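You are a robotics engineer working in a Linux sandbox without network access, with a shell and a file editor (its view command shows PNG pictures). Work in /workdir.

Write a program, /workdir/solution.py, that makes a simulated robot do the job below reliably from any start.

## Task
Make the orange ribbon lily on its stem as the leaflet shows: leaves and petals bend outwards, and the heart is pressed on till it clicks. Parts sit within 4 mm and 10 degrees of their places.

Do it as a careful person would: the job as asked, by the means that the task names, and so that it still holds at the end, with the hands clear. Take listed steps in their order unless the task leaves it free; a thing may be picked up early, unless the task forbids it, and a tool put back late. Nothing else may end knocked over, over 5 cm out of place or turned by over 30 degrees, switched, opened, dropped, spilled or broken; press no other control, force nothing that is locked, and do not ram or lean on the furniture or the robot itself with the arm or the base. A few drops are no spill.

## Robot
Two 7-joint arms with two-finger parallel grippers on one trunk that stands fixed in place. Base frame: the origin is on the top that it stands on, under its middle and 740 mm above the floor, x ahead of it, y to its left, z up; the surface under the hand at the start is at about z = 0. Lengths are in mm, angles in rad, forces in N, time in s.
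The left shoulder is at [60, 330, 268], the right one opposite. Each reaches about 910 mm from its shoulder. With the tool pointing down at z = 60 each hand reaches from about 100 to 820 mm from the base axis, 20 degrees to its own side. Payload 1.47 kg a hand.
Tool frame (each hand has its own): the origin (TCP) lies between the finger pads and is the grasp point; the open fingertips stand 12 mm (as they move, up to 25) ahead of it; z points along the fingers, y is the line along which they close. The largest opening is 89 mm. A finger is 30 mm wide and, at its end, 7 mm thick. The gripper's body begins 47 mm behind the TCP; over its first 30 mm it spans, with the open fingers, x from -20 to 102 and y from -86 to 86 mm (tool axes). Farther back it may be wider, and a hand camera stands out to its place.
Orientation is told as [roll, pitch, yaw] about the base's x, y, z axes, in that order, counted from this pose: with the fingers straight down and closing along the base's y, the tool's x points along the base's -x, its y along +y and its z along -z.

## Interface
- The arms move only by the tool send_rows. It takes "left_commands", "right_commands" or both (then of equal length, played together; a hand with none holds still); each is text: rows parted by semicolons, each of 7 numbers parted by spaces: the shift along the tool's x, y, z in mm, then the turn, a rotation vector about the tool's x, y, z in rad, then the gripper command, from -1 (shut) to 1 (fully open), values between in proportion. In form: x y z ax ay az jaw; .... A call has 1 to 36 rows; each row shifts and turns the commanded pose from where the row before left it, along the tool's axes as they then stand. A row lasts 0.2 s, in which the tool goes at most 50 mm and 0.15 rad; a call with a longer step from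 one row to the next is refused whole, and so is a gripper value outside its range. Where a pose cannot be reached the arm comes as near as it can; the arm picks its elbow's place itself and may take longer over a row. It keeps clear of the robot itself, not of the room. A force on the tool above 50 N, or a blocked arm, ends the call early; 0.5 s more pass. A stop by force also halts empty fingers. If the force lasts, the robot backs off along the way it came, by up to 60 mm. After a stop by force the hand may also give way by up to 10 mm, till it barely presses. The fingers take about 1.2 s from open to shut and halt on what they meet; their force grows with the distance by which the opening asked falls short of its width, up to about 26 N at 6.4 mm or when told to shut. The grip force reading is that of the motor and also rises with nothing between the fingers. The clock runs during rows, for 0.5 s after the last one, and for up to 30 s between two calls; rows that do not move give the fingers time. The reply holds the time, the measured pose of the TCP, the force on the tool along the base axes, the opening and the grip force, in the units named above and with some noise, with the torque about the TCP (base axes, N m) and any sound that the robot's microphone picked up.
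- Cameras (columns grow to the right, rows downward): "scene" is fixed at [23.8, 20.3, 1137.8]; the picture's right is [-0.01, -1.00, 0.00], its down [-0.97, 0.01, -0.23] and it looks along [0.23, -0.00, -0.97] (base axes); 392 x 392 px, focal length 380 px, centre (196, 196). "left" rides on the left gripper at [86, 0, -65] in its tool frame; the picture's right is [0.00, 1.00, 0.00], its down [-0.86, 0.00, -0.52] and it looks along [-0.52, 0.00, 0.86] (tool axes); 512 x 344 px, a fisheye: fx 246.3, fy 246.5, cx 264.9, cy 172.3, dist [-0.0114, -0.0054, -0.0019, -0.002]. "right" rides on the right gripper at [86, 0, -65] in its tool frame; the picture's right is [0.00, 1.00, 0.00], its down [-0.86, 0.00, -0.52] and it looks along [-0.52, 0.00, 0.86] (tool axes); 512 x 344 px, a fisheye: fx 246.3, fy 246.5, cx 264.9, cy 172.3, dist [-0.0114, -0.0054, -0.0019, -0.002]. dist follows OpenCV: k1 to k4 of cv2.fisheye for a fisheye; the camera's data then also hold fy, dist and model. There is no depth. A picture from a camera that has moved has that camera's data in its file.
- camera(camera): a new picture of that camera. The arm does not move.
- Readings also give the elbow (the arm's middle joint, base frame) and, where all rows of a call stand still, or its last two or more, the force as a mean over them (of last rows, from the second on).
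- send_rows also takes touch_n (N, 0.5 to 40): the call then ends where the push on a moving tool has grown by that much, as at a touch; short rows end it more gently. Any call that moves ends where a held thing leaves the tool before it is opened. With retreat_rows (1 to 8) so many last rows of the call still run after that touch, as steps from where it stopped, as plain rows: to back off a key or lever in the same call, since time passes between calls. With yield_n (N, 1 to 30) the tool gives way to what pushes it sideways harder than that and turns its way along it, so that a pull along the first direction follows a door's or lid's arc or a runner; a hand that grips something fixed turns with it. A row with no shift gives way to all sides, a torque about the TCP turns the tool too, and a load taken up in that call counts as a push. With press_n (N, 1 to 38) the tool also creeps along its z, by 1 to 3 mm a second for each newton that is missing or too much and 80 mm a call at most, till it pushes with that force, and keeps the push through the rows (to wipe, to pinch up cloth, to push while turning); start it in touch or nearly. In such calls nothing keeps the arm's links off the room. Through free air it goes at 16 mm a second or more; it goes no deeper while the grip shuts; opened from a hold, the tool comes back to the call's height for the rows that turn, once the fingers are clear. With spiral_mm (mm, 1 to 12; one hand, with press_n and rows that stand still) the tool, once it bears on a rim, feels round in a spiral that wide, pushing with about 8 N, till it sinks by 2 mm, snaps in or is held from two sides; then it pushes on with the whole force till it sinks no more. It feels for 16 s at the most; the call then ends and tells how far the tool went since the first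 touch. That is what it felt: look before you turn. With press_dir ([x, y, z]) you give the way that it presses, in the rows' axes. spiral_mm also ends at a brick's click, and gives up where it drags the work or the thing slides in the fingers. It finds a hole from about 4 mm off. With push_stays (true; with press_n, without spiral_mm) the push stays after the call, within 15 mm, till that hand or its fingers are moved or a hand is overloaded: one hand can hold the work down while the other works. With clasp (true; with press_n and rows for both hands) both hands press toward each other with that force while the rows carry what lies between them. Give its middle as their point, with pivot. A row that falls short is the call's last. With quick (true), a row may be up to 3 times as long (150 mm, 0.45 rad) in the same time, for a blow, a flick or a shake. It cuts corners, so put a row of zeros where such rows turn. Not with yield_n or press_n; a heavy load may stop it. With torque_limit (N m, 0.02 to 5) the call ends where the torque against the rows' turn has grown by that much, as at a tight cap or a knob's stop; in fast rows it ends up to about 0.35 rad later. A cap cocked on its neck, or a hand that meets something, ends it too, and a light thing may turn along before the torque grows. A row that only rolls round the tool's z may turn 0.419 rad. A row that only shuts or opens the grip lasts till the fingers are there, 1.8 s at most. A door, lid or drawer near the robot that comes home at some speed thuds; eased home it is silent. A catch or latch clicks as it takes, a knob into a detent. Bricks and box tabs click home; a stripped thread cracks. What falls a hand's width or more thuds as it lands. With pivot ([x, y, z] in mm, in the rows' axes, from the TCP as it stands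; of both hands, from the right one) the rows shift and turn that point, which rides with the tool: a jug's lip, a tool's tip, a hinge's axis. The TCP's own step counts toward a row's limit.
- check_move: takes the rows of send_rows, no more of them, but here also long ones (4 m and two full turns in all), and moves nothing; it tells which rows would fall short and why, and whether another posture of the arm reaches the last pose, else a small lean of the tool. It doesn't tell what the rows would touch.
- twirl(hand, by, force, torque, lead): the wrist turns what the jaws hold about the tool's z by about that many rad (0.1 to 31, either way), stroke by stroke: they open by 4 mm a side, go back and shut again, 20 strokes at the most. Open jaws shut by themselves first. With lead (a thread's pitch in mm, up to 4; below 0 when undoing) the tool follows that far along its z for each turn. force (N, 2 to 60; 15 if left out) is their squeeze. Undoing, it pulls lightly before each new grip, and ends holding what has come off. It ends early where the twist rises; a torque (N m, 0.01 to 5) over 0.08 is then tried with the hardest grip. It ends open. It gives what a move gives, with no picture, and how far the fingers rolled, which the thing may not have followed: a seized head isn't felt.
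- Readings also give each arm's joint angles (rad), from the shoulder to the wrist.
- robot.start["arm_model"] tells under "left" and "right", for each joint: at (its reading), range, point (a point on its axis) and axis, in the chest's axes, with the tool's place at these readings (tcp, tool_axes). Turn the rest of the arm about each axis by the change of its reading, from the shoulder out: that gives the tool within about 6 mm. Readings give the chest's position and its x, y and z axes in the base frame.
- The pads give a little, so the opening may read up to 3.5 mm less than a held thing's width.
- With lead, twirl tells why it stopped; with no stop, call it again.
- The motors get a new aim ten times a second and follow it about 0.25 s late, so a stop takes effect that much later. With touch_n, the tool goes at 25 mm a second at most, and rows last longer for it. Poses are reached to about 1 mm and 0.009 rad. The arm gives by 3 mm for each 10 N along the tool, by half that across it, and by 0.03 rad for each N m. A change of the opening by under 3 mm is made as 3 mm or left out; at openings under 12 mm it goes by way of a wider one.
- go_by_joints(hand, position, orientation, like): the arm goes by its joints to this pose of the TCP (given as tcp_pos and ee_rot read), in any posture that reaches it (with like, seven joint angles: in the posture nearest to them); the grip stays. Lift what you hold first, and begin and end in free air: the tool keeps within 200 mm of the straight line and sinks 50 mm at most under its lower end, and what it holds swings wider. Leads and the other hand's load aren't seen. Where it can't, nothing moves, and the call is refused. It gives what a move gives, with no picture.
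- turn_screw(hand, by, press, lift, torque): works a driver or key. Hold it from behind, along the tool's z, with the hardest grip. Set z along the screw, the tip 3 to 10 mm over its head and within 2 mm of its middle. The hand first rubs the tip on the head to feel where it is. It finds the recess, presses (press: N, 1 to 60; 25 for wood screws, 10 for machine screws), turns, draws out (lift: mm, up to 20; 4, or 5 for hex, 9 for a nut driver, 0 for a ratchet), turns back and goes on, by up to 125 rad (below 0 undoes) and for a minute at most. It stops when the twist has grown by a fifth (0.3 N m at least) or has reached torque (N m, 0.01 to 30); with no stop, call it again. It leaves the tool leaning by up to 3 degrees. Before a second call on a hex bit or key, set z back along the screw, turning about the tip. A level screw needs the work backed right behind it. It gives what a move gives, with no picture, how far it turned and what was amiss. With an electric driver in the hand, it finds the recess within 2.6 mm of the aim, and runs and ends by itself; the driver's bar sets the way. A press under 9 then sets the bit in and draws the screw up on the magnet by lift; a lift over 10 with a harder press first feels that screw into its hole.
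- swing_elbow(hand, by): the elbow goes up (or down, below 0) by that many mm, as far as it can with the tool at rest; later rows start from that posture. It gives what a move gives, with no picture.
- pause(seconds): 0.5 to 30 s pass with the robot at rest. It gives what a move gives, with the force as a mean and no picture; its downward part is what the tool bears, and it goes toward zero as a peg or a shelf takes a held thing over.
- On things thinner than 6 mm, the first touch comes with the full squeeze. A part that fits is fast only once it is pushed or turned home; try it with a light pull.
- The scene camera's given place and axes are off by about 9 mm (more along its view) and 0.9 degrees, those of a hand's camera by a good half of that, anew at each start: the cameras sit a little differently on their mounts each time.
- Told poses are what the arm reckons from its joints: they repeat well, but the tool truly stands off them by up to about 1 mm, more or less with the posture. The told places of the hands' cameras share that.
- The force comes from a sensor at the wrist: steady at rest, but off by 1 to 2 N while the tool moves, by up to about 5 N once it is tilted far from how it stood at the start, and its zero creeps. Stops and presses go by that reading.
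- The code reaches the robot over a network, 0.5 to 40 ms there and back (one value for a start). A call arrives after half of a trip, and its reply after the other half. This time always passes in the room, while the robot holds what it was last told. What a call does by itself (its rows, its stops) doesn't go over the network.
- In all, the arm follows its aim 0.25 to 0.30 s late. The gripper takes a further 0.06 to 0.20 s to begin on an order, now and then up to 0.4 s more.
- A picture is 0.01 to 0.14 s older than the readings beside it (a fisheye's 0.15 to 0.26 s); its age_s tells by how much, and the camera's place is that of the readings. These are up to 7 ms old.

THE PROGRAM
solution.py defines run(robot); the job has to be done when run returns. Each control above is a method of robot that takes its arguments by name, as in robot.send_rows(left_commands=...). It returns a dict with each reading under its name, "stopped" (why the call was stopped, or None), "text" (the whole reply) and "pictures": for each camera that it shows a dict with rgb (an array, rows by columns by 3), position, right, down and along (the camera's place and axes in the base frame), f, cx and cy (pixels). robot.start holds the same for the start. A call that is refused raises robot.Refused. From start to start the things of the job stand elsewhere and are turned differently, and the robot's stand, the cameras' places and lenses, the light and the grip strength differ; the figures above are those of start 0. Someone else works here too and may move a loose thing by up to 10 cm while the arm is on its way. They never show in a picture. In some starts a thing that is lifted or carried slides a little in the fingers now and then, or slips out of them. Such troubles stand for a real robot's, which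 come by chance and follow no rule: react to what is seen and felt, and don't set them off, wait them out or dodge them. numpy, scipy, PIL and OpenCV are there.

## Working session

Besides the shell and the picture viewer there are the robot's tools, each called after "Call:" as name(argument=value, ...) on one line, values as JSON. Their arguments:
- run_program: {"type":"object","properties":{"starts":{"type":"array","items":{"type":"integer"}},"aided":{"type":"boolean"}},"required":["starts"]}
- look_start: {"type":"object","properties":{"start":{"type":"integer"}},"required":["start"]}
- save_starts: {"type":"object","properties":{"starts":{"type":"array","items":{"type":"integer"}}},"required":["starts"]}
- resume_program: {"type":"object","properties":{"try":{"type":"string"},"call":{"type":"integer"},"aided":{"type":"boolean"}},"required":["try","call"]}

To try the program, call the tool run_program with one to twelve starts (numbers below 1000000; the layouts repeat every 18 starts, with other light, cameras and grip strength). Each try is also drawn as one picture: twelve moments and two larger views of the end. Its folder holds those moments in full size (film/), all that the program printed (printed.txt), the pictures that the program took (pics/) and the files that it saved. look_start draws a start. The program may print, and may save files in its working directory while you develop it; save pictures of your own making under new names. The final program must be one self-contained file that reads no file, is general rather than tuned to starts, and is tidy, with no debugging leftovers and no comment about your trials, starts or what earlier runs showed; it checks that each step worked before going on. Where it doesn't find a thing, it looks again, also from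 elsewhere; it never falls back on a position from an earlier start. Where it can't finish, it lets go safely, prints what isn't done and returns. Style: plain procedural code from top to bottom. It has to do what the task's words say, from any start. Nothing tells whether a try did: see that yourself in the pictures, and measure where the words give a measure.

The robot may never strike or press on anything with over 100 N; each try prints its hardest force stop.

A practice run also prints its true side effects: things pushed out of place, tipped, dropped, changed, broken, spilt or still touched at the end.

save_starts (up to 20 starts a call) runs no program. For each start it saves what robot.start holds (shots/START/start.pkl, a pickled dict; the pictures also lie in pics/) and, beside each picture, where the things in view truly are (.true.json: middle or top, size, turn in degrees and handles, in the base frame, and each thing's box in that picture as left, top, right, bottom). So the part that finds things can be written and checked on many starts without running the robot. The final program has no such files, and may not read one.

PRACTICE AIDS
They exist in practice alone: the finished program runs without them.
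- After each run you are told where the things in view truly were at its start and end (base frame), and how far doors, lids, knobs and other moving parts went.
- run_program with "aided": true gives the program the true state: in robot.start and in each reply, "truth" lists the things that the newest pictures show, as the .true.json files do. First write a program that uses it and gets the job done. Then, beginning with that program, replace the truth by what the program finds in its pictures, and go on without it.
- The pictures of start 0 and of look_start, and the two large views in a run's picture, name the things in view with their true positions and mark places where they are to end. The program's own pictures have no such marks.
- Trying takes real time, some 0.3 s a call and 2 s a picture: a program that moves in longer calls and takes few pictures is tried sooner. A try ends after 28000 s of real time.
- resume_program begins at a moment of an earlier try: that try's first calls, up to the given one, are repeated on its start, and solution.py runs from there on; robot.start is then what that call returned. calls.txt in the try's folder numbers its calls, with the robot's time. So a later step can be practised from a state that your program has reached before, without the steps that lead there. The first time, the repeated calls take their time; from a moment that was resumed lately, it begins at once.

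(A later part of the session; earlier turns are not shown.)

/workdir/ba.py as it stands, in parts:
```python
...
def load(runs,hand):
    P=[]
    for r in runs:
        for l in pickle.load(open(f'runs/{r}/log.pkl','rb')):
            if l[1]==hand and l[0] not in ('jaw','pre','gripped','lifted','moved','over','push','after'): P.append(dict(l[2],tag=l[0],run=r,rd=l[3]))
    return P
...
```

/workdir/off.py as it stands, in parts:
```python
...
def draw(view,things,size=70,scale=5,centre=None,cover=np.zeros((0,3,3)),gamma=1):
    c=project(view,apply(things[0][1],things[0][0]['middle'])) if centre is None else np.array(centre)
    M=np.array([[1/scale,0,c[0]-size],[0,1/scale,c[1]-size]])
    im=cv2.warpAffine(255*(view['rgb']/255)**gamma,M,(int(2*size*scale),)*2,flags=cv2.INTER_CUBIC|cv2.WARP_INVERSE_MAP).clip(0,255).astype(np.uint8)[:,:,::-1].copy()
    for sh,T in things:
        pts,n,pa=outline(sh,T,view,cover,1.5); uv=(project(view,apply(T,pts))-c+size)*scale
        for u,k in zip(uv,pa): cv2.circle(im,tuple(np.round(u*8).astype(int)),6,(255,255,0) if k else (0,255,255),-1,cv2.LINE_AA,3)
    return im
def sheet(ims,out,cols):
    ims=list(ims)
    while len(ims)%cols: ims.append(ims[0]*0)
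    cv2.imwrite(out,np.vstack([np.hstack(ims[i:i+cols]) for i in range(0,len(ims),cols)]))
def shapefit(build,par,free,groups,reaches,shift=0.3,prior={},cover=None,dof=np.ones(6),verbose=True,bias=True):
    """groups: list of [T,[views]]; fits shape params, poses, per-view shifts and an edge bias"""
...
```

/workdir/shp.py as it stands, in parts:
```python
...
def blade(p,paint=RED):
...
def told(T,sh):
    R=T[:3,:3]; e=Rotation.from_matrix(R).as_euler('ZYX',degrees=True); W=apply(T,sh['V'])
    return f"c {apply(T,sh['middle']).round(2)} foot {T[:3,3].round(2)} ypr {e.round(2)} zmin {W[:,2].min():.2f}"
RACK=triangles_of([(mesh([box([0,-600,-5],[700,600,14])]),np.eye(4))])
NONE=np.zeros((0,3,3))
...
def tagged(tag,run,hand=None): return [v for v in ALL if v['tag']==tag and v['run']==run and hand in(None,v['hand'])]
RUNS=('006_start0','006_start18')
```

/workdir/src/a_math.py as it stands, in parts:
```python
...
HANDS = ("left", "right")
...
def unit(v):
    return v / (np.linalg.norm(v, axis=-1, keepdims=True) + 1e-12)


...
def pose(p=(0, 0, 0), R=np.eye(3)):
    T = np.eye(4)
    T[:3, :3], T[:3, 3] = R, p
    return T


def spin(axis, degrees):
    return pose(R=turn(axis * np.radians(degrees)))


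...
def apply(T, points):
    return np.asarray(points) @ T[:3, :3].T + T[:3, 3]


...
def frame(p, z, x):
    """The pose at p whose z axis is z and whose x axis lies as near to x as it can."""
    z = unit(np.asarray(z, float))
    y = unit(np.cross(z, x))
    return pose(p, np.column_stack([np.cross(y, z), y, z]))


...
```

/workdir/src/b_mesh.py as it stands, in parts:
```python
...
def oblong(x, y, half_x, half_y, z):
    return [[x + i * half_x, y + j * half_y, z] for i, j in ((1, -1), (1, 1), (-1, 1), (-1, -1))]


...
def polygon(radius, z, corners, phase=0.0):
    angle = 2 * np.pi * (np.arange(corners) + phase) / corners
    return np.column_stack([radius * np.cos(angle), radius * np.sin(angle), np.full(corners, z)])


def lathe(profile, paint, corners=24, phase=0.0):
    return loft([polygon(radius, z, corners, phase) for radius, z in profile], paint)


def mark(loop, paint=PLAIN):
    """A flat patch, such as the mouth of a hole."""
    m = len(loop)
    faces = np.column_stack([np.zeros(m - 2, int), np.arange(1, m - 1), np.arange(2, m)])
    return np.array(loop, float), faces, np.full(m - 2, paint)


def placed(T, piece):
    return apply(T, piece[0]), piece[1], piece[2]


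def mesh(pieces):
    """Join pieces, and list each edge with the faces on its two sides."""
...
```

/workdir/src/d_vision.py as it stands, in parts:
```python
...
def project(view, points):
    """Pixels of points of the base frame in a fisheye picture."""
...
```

View /workdir/v/a.png

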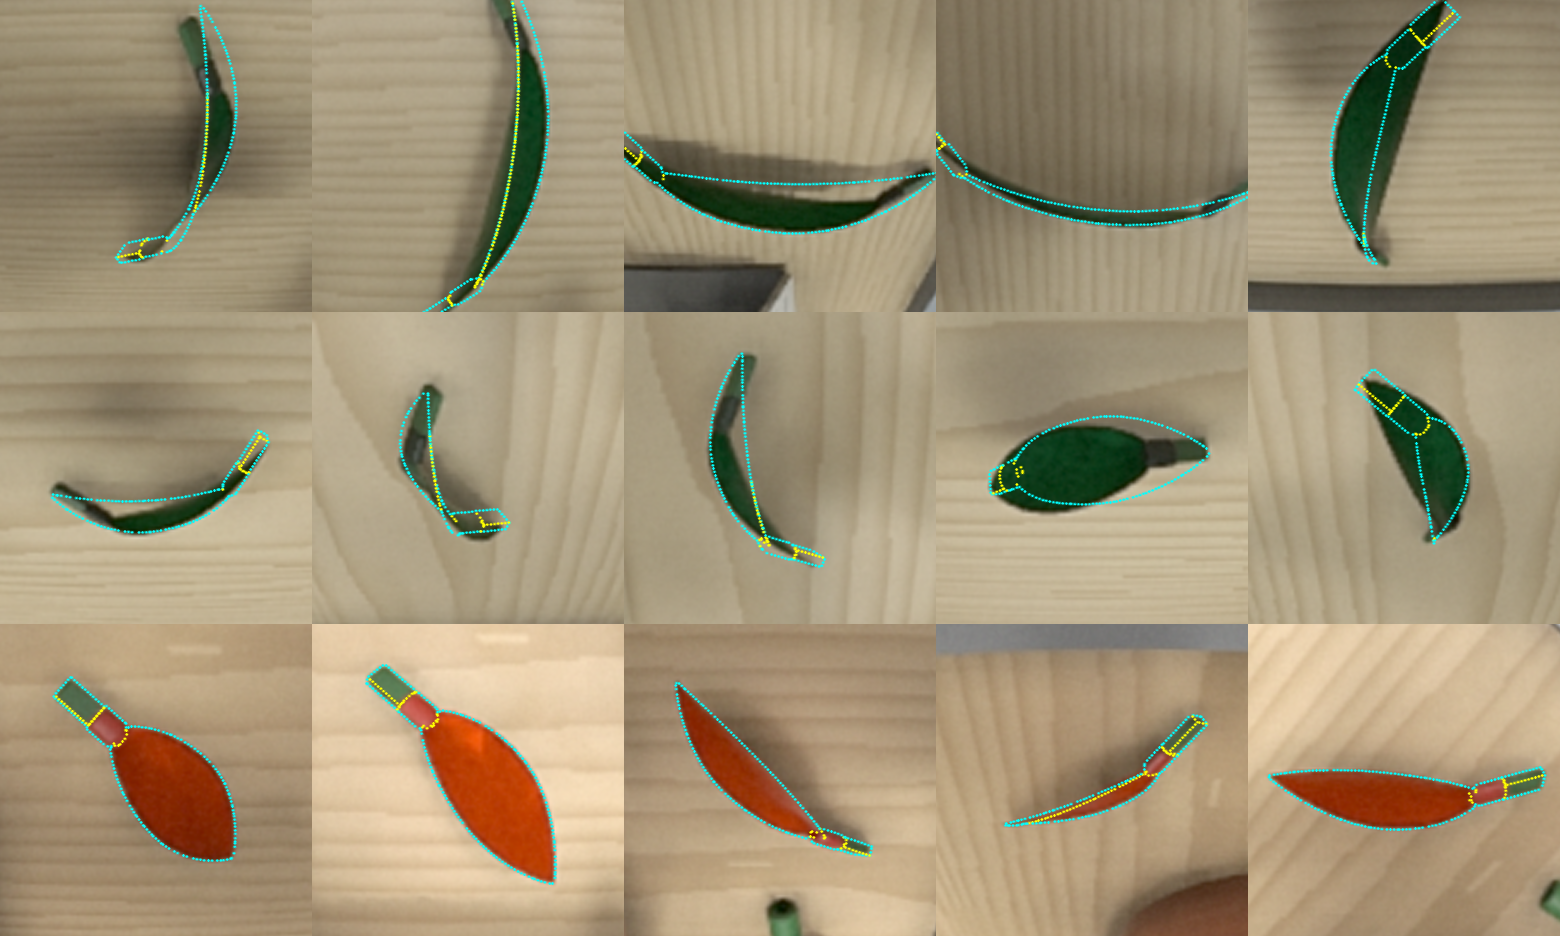

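```bash
cd /workdir && cat > t.py <<'E'
from shp import *
P,GG=pickle.load(open('par1.pkl','rb')); P0=pickle.load(open('par0.pkl','rb'))
P['wide']=pickle.load(open('par_wide.pkl','rb'))
PR=dict(a0=20,a1=20,a2=10,cup=.3,tx=.5,ty=.5,cup2=.1,m=.5,w6=.2,x0=.5)
ims=[]
def roll(T,sh):
    ch=unit(sh['V'][sh['V'][:,2].argmax()]*[1,0,1]); base=frame([0,0,0],np.cross(ch,Y),ch)
    return Rotation.from_matrix((T@base)[:3,:3]).as_euler('ZYX',degrees=True).round(1), np.degrees(np.arccos(T[2,2])).round(1), np.degrees(np.arctan2(T[1,0],T[0,0])).round(1)
for k,tag,tag2,paint in(('long','leaf','llong',GREEN),('short','leaf','lshort',GREEN),('upr','upr','lupr',RED)):
    P[k].update(ty=3.05,tz=11.2,cz=17.7,z0=18,w0=3.3)
    b=lambda p:blade(p,paint); sh=mesh(b(P[k]))
    G=[[GG[k][i],tagged(t,r)] for i,(t,r) in enumerate([(t,r) for t in(tag,tag2) for r in RUNS])]
    if k!='upr':
      for g in G[2:]:
        tip=sh['V'][sh['V'][:,2].argmax()]*[1,0,1]; ax=unit(np.cross(tip,Y)); g[0]=g[0]@pose(tip/2)@spin(ax,180)@pose(-tip/2)
    free='L a0 a1 a2 w1 w2 w3 w4 w5 cup'.split()
    shapefit(b,P[k],[],G,[12,10,8,6,5,4,3,3,2],prior=PR,cover=lambda v:RACK if v['tag']==tag else NONE)
    P[k]=shapefit(b,P[k],free+['z0','w0','w6','ty','tx','tz','cz'],G,[3,3,2,2,2,2,2],cover=lambda v:RACK if v['tag']==tag else NONE,prior=PR); sh=mesh(b(P[k]))
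    for g in G: print(k,told(g[0],sh),roll(g[0],sh))
    print(sh['V'].max(0)-sh['V'].min(0))
    ims+=[draw(v,[(sh,G[2][0])],65,2.4,gamma=.7) for v in G[2][1][:5]]; GG[k]=[g[0] for g in G]
pickle.dump((P,GG),open('par2.pkl','wb'))
sheet(ims,'v/a.png',5)
E
time python t.py
```

```text
med 0.264 bias -0.141 
med 0.171 bias -0.281 L=86.764(0.25) a0=26.436(0.45) a1=69.363(0.45) a2=-0.386(0.31) w1=8.139(0.08) w2=12.242(0.05) w3=13.202(0.04) w4=9.925(0.04) w5=4.559(0.06) cup=0.245(0.01) z0=19.443(0.21) w0=3.065(0.16) w6=0.538(0.09) ty=3.052(0.09) tx=1.396(0.05) tz=10.685(0.14) cz=18.078(0.22)
long c [ 376.49 -169.73   41.7 ] foot [ 344.67 -169.8     4.65] ypr [ 0.11  2.38 -0.01] zmin 4.59 (array([  0.1, -48.4,  -0. ]), np.float64(2.4), np.float64(0.1))
long c [ 377.15 -171.41   41.18] foot [ 345.15 -171.5     4.29] ypr [ 0.07  2.66 -0.07] zmin 4.23 (array([  0.2, -48.1,  -0.1]), np.float64(2.7), np.float64(0.1))
long c [ 500.57 -247.12    3.83] foot [ 452.39 -239.16    4.02] ypr [-55.69  26.57 -67.09] zmin 0.88 (array([-10.2,   0.7, -55.5]), np.float64(69.6), np.float64(-55.7))
long c [ 500.97 -248.9     2.93] foot [ 452.8  -240.87    2.92] ypr [-56.58  24.44 -68.97] zmin -0.25 (array([-10.3,   0.5, -58.2]), np.float64(70.9), np.float64(-56.6))
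[64.74246125 26.65210064 76.66851325]
med 0.214 bias -0.091 
med 0.14 bias -0.153 L=51.084(0.18) a0=38.456(0.72) a1=79.276(0.70) a2=0.638(0.60) w1=6.877(0.07) w2=9.928(0.05) w3=10.632(0.04) w4=8.047(0.05) w5=3.813(0.07) cup=0.246(0.01) z0=18.081(0.15) w0=3.141(0.15) w6=0.630(0.10) ty=2.983(0.05) tx=1.285(0.04) tz=10.661(0.12) cz=17.647(0.16)
short c [ 366.23 -227.65   26.35] foot [ 344.64 -227.69    5.6 ] ypr [0.14 3.1  0.04] zmin 5.53 (array([  0.1, -42.4,   0.1]), np.float64(3.1), np.float64(0.1))
short c [ 366.78 -229.59   25.82] foot [ 345.08 -229.67    5.19] ypr [ 0.12  3.4  -0.09] zmin 5.11 (array([  0.2, -42.1,  -0.1]), np.float64(3.4), np.float64(0.1))
short c [ 300.38 -428.79    4.14] foot [ 308.44 -457.63    4.21] ypr [146.96  24.8   64.67] zmin 1.23 (array([106.8,   1. ,  55.1]), np.float64(67.1), np.float64(147.0))
short c [ 300.94 -430.      3.3 ] foot [ 309.05 -458.82    3.38] ypr [146.98  25.    64.44] zmin 0.40 (array([106.9,   1. ,  54.9]), np.float64(67.0), np.float64(147.0))
[45.11880322 21.47753978 43.76868933]
med 0.191 bias -0.106 
med 0.159 bias -0.155 L=54.259(0.18) a0=17.677(0.67) a1=30.433(0.64) a2=0.563(0.51) w1=7.885(0.07) w2=11.320(0.04) w3=12.091(0.04) w4=9.111(0.05) w5=4.256(0.07) cup=0.257(0.01) z0=18.952(0.15) w0=4.077(0.14) w6=0.639(0.10) ty=3.044(0.05) tx=1.247(0.05) tz=11.067(0.11) cz=17.804(0.14)
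upr c [ 271.58 -169.96   39.35] foot [ 259.46 -170.05    5.83] ypr [ 0.05  3.35 -0.14] zmin 5.75 (array([  0.4, -68.6,  -0.4]), np.float64(3.4), np.float64(0.1))
upr c [ 272.09 -171.65   38.65] foot [ 259.86 -171.76    5.18] ypr [-0.05  3.55 -0.2 ] zmin 5.09 (array([  0.5, -68.4,  -0.5]), np.float64(3.6), np.float64(-0.1))
upr c [355.57 -30.66   0.9 ] foot [328.49 -53.84   0.67] ypr [-20.01  53.89 -65.3 ] zmin -1.97 (array([ 39.8,   0.9, -32.4]), np.float64(75.7), np.float64(-20.0))
upr c [355.32 -31.02   1.13] foot [328.22 -54.17   0.9 ] ypr [-19.98  53.99 -65.19] zmin -1.73 (array([ 39.7,   0.9, -32.3]), np.float64(75.7), np.float64(-20.0))
[24.51438437 24.47056947 68.33366501]
real	0m16.788s
user	0m28.998s
sys	0m1.431s
```

View /workdir/v/a.png

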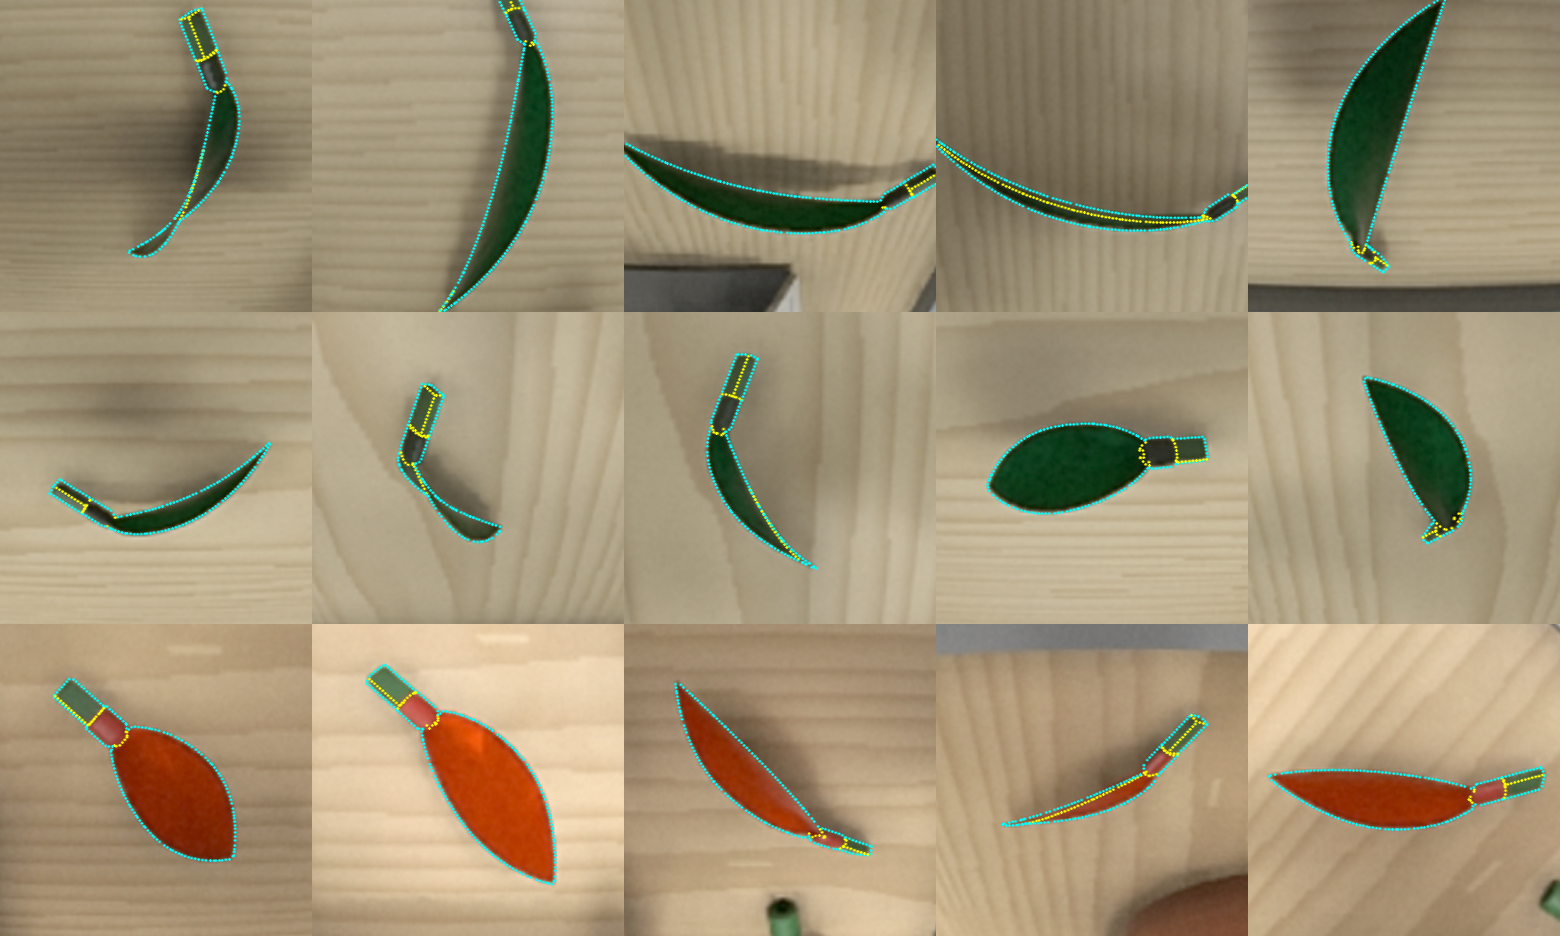

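```bash
cd /workdir && cat > t.py <<'E'
from shp import *
V=tagged('pot',RUNS[0]); print(len(V))
ims=[]
for i,v in enumerate(V[:12]):
    im=draw(v,[],100,2,centre=project(v,np.array([292,78,105.])),gamma=.7)[::-1,::-1].copy(); cv2.putText(im,str(i),(4,16),0,.55,(0,255,255),1); ims.append(im)
sheet(ims,'v/a.png',4)
E
time python t.py
```

```text
14
real	0m2.489s
user	0m1.203s
sys	0m1.352s
```

View /workdir/v/a.png

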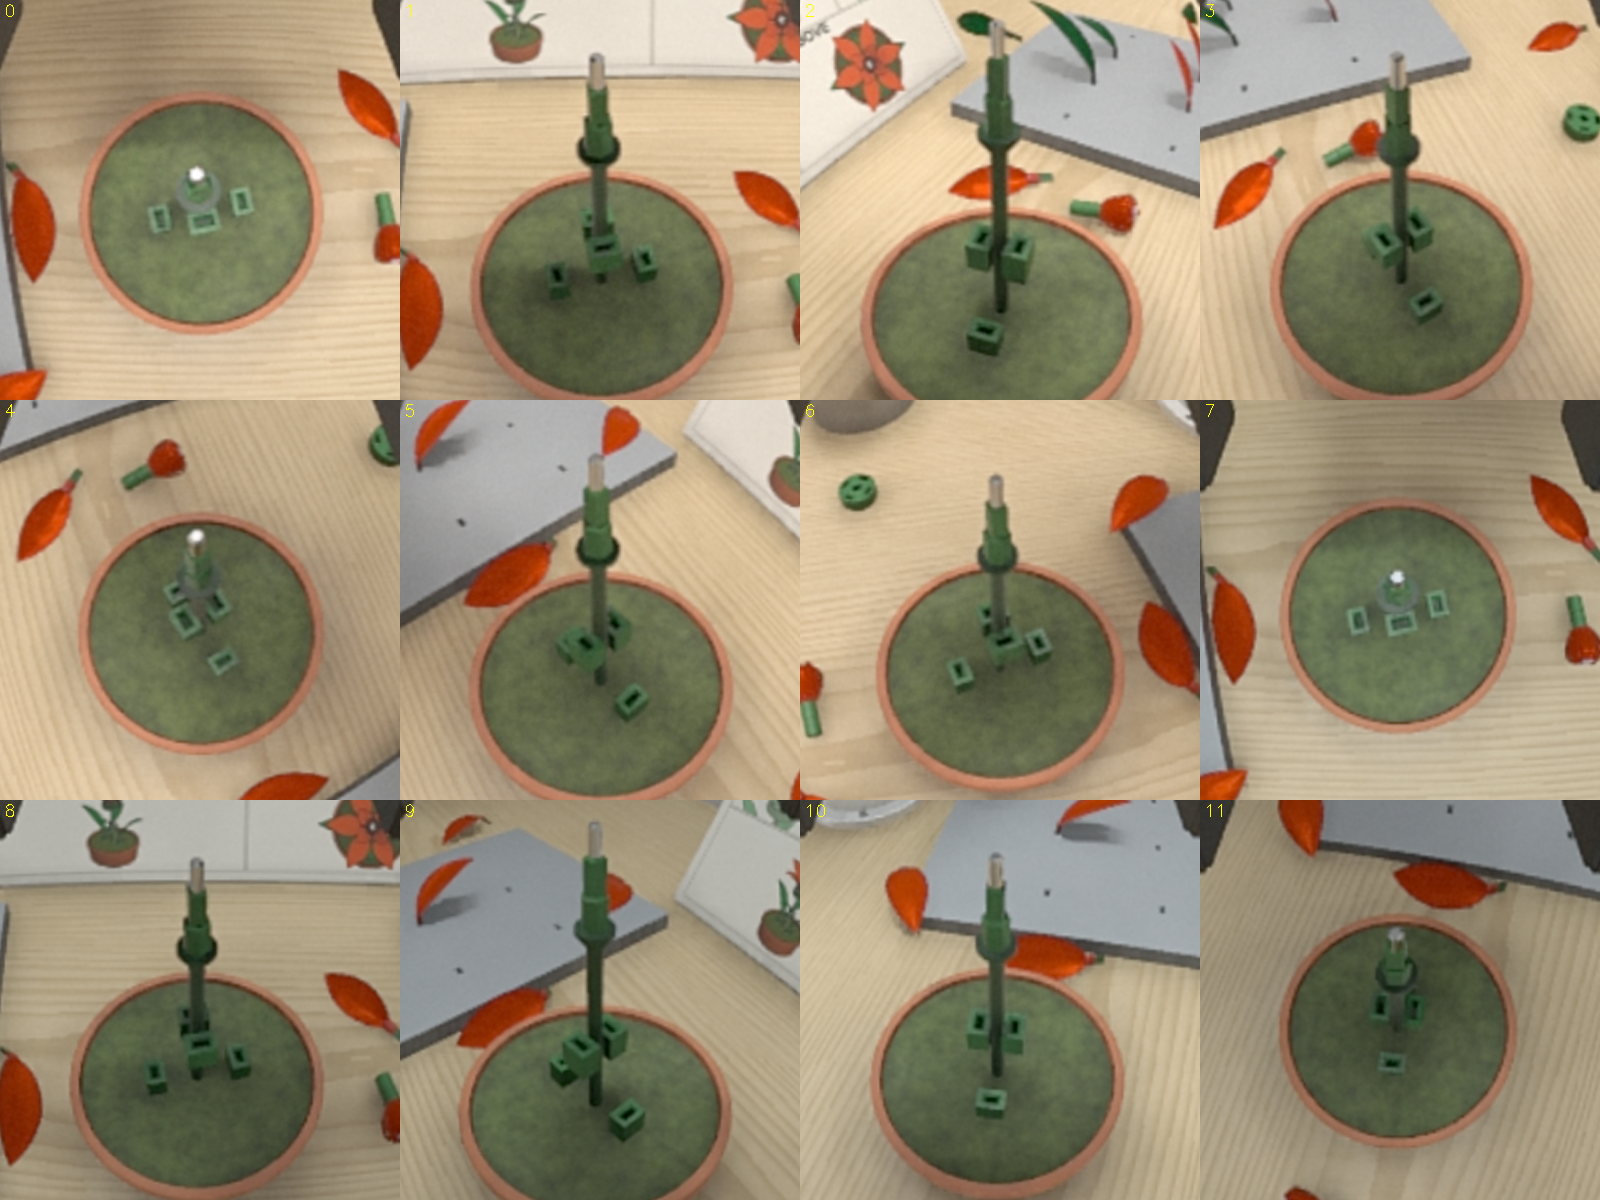

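```bash
cd /workdir && cat >> shp.py <<'E'
def pot(p):
    out=[lathe([(p['rb'],0),(p['rm'],p['zm']),(p['R'],p['zm']+.01),(p['R'],p['zt'])],CLAY,48),mark(polygon(p['ri'],p['zt']+.05,48)),
     lathe([(p['rs'],p['zs']),(p['rs'],p['zc0']),(p['rc'],p['zc1']),(p['rc'],p['zc'])],PLAIN,16),
     lathe([(p['rh'],p['zc']),(p['rh'],p['zh'])],PLAIN,6,p['ph']),lathe([(p['rq'],p['zh']),(p['rq'],p['zq'])],PLAIN,4,p['pq']),lathe([(p['rp'],p['zq']),(p['rp'],p['zp']-1),(p['rp']-.8,p['zp'])],PLAIN,12)]
    for a,r,z0,z,k in((0,p['r1'],p['zs'],p['z1'],'1'),(180,p['r1'],p['zs'],p['z1'],'1'),(90,p['r2'],p['z20'],p['z2'],'2'),(270,p['r2'],p['z21'],p['z3'],'2')):
        out+=[placed(spin(Z,a),box([r-p['bx'+k],-p['by'+k],z0],[r+p['bx'+k],p['by'+k],z])),placed(spin(Z,a),mark(oblong(r,0,p['sx'],p['sy'],z+.05)))]
    return out
E
cat > t.py <<'E'
from shp import *
p=dict(rb=48,rm=58,zm=44,R=61,zt=56,ri=56,rs=3,zs=51,zc0=118,zc1=125,zc=128,rc=8,rh=5.5,zh=143,ph=.5,rq=4.8,zq=158,pq=.5,rp=2.5,zp=171,r1=21,r2=8,z1=58,z2=92,z3=92,z20=79,z21=79,bx1=3.6,by1=5.6,bx2=3.6,by2=5.6,sx=1.8,sy=3.8)
sh=mesh(pot(p))
G=[[pose([292,78,0])@spin(Z,-78),tagged('pot',r,h)] for r in RUNS for h in HANDS]
shapefit(pot,p,['R','zt','ri','zp','zq'],G,[5,4,3,3])
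free=[k for k in p if k not in('ph','pq','rb','rm','zm')]
p=shapefit(pot,p,free,G,[3,3,2,2,2,2,2],prior=dict(ph=.3,pq=.3),bias=False); sh=mesh(pot(p))
for g in G: print(told(g[0],sh))
pickle.dump((p,[g[0] for g in G]),open('par_pot.pkl','wb'))
ims=[draw(G[k][1][i],[(sh,G[k][0])],35,5.5,gamma=.6,centre=project(G[k][1][i],apply(G[k][0],[0,0,z])))[::-1,::-1] for z in(148,75) for k,i in((0,1),(0,2),(0,3),(0,5),(1,2),(1,4),(2,2),(3,6))]
sheet(ims,'v/a.png',4)
E
time python t.py
```

```text
med 1.121 bias 0.0 R=60.909(0.04) zt=53.554(0.13) ri=56.393(0.04) zp=171.204(0.14) zq=158.437(0.18)
med 0.818 bias 0.0 R=61.026(0.04) zt=58.249(0.23) ri=56.396(0.04) rs=2.748(0.04) zs=51.000(2.18) zc0=121.263(0.55) zc1=129.511(0.37) zc=132.520(0.25) rc=7.873(0.05) rh=5.239(0.04) zh=147.160(0.28) rq=4.433(0.04) zq=162.016(0.26) rp=2.282(0.03) zp=175.458(0.26) r1=20.709(0.05) r2=7.721(0.04) z1=61.058(0.27) z2=96.029(0.27) z3=96.101(0.27) z20=82.038(0.51) z21=83.008(0.67) bx1=3.440(0.06) by1=5.753(0.08) bx2=3.704(0.05) by2=5.766(0.06) sx=1.926(0.05) sy=4.178(0.08)
c [292.29  77.89  82.88] foot [292.87  77.8   -4.85] ypr [-78.21  -0.13   0.36] zmin -5.17
c [291.74  78.45  81.8 ] foot [291.84  78.46  -5.92] ypr [-7.77e+01 -1.00e-02  6.00e-02] zmin -5.98
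c [292.28  77.81  82.86] foot [292.5   77.55  -4.87] ypr [-78.11  -0.19   0.1 ] zmin -5.06
c [292.07  77.97  83.25] foot [292.13  78.13  -4.48] ypr [-7.794e+01  9.000e-02  6.000e-02] zmin -4.57
real	0m33.860s
user	0m59.726s
sys	0m3.714s
```

View /workdir/v/a.png

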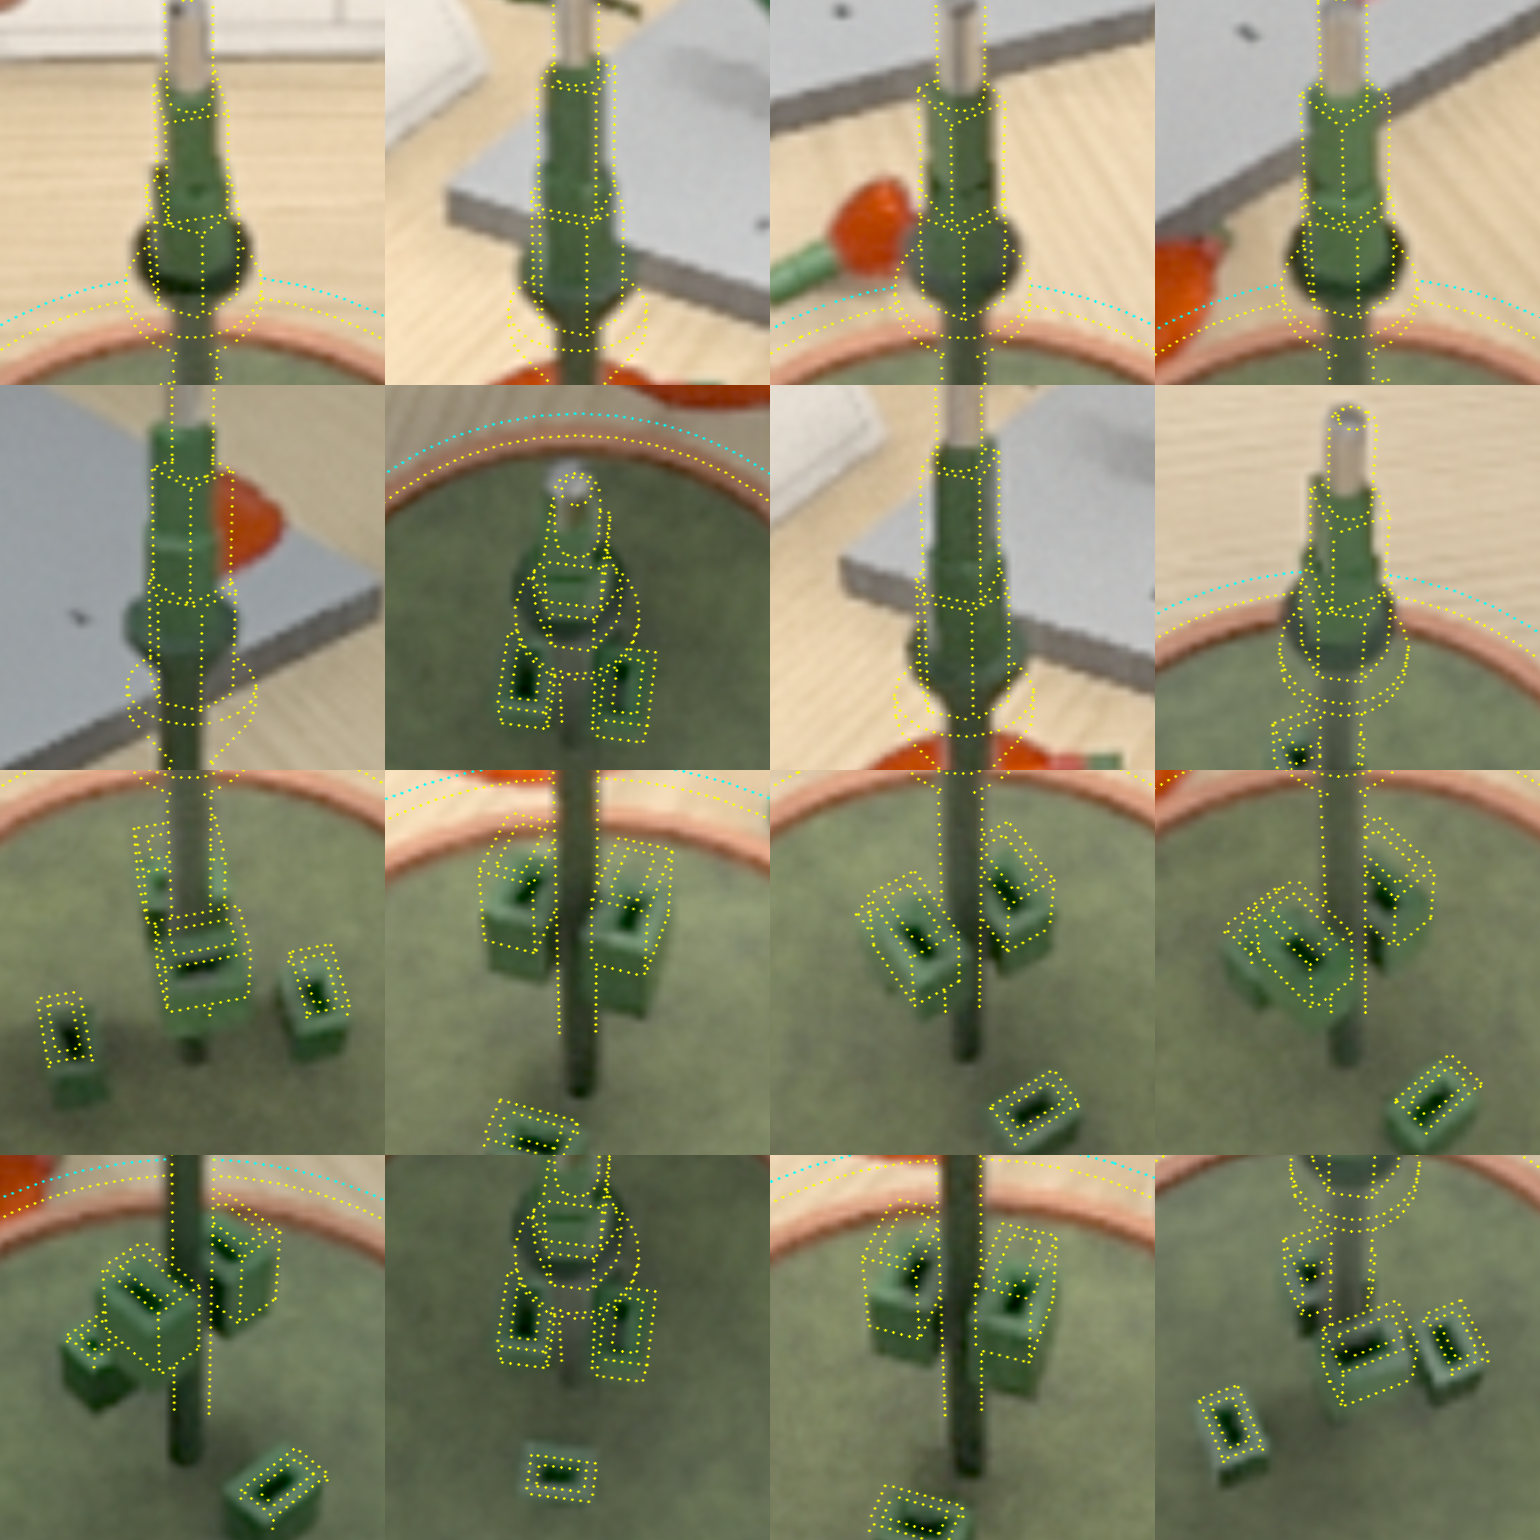

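```bash
cd /workdir && python - <<'E'
s=open('shp.py').read()
s=s.replace("""(p['R'],p['zt'])],CLAY,48),mark(polygon(p['ri'],p['zt']+.05,48)),""","""(p['R'],p['zt']),(p['ri'],p['zt']),(p['ri'],p['zs'])],CLAY,48),""")
open('shp.py','w').write(s)
E
cat > t.py <<'E'
from shp import *
p=dict(rb=48,rm=58,zm=36,R=61,zt=45,ri=56,rs=2.8,zs=41,zc0=128,zc1=133,zc=134,rc=7.5,rh=5.5,zh=146,ph=0,rq=4.5,zq=159,pq=0,rp=2.3,zp=171,r1=21,r2=7.5,z1=52,z2=87,z3=87,z20=73,z21=73,bx1=3.5,by1=5.6,bx2=3.5,by2=5.6,sx=1.8,sy=3.8)
sh=mesh(pot(p))
G=[[pose([292,78,z])@spin(Z,-78),tagged('pot',r,h)] for r in RUNS for h,z in zip(HANDS,(-1,.5))]
p=shapefit(pot,p,['R','zt','ri','zp','zq','zc','z1','z2','z3'],G,[8,6,5,4,3],dof=np.array([0,0,0,1,1,0]),bias=False)
free=[k for k in p if k not in('ph','pq','rb','rm','zm')]
p=shapefit(pot,p,free,G,[4,3,3,2,2,2],prior=dict(ph=.3,pq=.3),bias=False,dof=np.array([0,0,1,1,1,0])); sh=mesh(pot(p))
for g in G: print(told(g[0],sh))
pickle.dump((p,[g[0] for g in G]),open('par_pot.pkl','wb'))
ims=[draw(G[k][1][i],[(sh,G[k][0])],35,5.5,gamma=.6,centre=project(G[k][1][i],apply(G[k][0],[0,0,z])))[::-1,::-1] for z in(148,70) for k,i in((0,1),(0,2),(0,3),(0,5),(1,2),(1,4),(2,2),(3,6))]
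sheet(ims,'v/a.png',4)
E
time python t.py
```

```text
med 0.401 bias 0.0 R=62.427(0.02) zt=41.142(0.07) ri=57.484(0.02) zp=170.229(0.10) zq=158.950(0.15) zc=133.280(0.10) z1=49.928(0.18) z2=84.474(0.19) z3=84.484(0.20)
med 0.239 bias 0.0 R=61.570(0.03) zt=44.564(0.11) ri=56.653(0.02) rs=2.676(0.03) zs=44.942(0.11) zc0=126.657(0.22) zc1=134.516(0.15) zc=134.596(0.09) rc=7.057(0.03) rh=5.126(0.04) zh=147.091(0.11) rq=4.378(0.04) zq=160.467(0.10) rp=2.006(0.03) zp=171.387(0.08) r1=20.901(0.04) r2=7.237(0.03) z1=53.944(0.14) z2=85.728(0.12) z3=85.755(0.11) z20=74.419(0.45) z21=73.093(0.22) bx1=3.531(0.04) by1=6.299(0.04) bx2=4.477(0.03) by2=6.217(0.04) sx=1.827(0.04) sy=3.909(0.05)
c [291.92  77.62  84.69] foot [291.92  77.62  -1.  ] ypr [-78.12   0.     0.  ] zmin -1.00
c [290.67  78.41  86.19] foot [290.67  78.41   0.5 ] ypr [-78.03   0.     0.  ] zmin 0.50
c [291.7   77.31  84.69] foot [291.7   77.31  -1.  ] ypr [-78.22   0.     0.  ] zmin -1.00
c [291.66  76.84  86.19] foot [291.66  76.84   0.5 ] ypr [-78.1   0.    0. ] zmin 0.50
real	0m44.746s
user	1m12.460s
sys	0m4.308s
```

View /workdir/v/a.png

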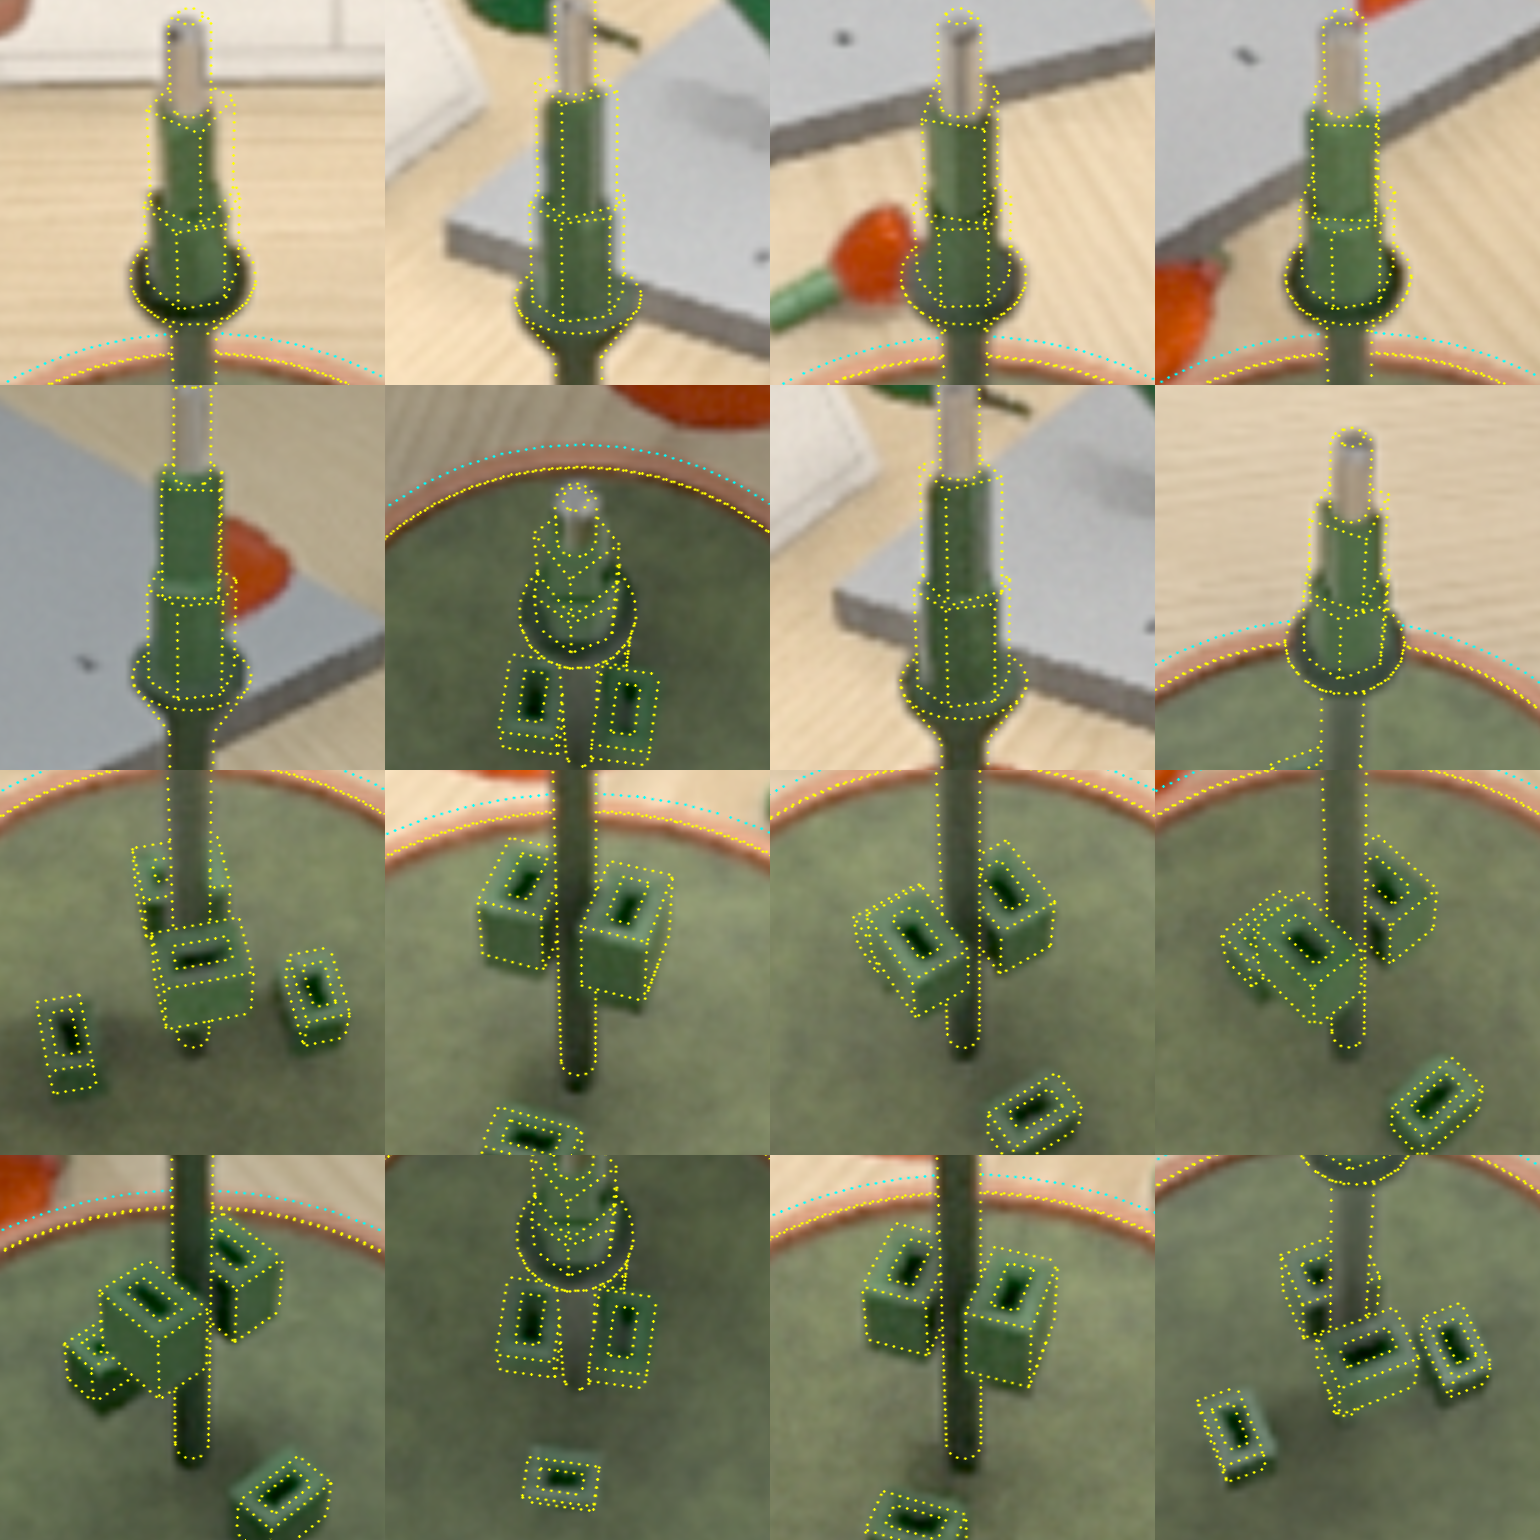

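```bash
cd /workdir && cat > t.py <<'E'
from shp import *
p,Ts=pickle.load(open('par_pot.pkl','rb')); p.update(ph=.5,pq=.5,zs=41,rq=4.2,rh=5.2,zc1=134,zt=45)
G=[[T,tagged('pot',r,h)] for T,(r,h) in zip(Ts,[(r,h) for r in RUNS for h in HANDS])]
free=[k for k in p if k not in('ph','pq','zc1')]
p=shapefit(pot,p,free,G,[3,3,2,2,2,2,2],prior=dict(ph=.3,pq=.3),bias=False,dof=np.array([0,0,1,1,1,0])); sh=mesh(pot(p))
shapefit(pot,p,[],G,[2,2,2],bias=False)
for g in G: print(told(g[0],sh))
pickle.dump((p,[g[0] for g in G]),open('par_pot.pkl','wb'))
ims=[draw(G[k][1][i],[(sh,G[k][0])],35,4.5,gamma=.6,centre=project(G[k][1][i],apply(G[k][0],[0,0,z])))[::-1,::-1] for z in(148,) for k,i in((0,1),(0,2),(0,3),(1,2),(1,4))]
for tag,c in(('lring',[186,359,21]),('sring',[127,0,7]),('heart',[284,-36,8])):
    ims+=[draw(v,[],45,3.5,gamma=.6,centre=project(v,np.array(c,float)))[::-1,::-1] for v in (tagged(tag,RUNS[0])+tagged(tag,RUNS[1]))[:5]]
sheet(ims,'v/a.png',5)
E
time python t.py
```

```text
med 0.22 bias 0.0 rb=48.000(2.18) rm=58.000(2.18) zm=33.511(0.22) R=61.611(0.03) zt=44.182(0.12) ri=56.743(0.03) rs=2.683(0.03) zs=44.457(0.12) zc0=126.333(0.22) zc=134.838(0.09) rc=6.989(0.03) rh=4.650(0.03) zh=146.505(0.10) rq=3.680(0.03) zq=160.674(0.09) rp=1.950(0.03) zp=171.358(0.09) r1=20.971(0.04) r2=7.190(0.03) z1=53.735(0.15) z2=85.437(0.12) z3=85.470(0.12) z20=72.823(0.21) z21=72.648(0.22) bx1=3.573(0.04) by1=6.348(0.04) bx2=4.535(0.03) by2=6.243(0.03) sx=1.904(0.04) sy=3.928(0.05)
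med 0.181 bias 0.0 
c [291.91  77.62  84.01] foot [291.9   77.49  -1.67] ypr [-7.816e+01 -9.000e-02 -3.000e-02] zmin -1.74
c [290.78  78.6   87.03] foot [290.92  78.63   1.35] ypr [-78.05   0.     0.09] zmin 1.27
c [291.69  77.26  84.39] foot [291.68  77.13  -1.29] ypr [-7.823e+01 -8.000e-02 -3.000e-02] zmin -1.36
c [291.74  76.84  86.55] foot [291.8   76.68   0.87] ypr [-7.814e+01 -1.100e-01  2.000e-02] zmin 0.77
real	0m39.061s
user	1m4.888s
sys	0m4.125s
```

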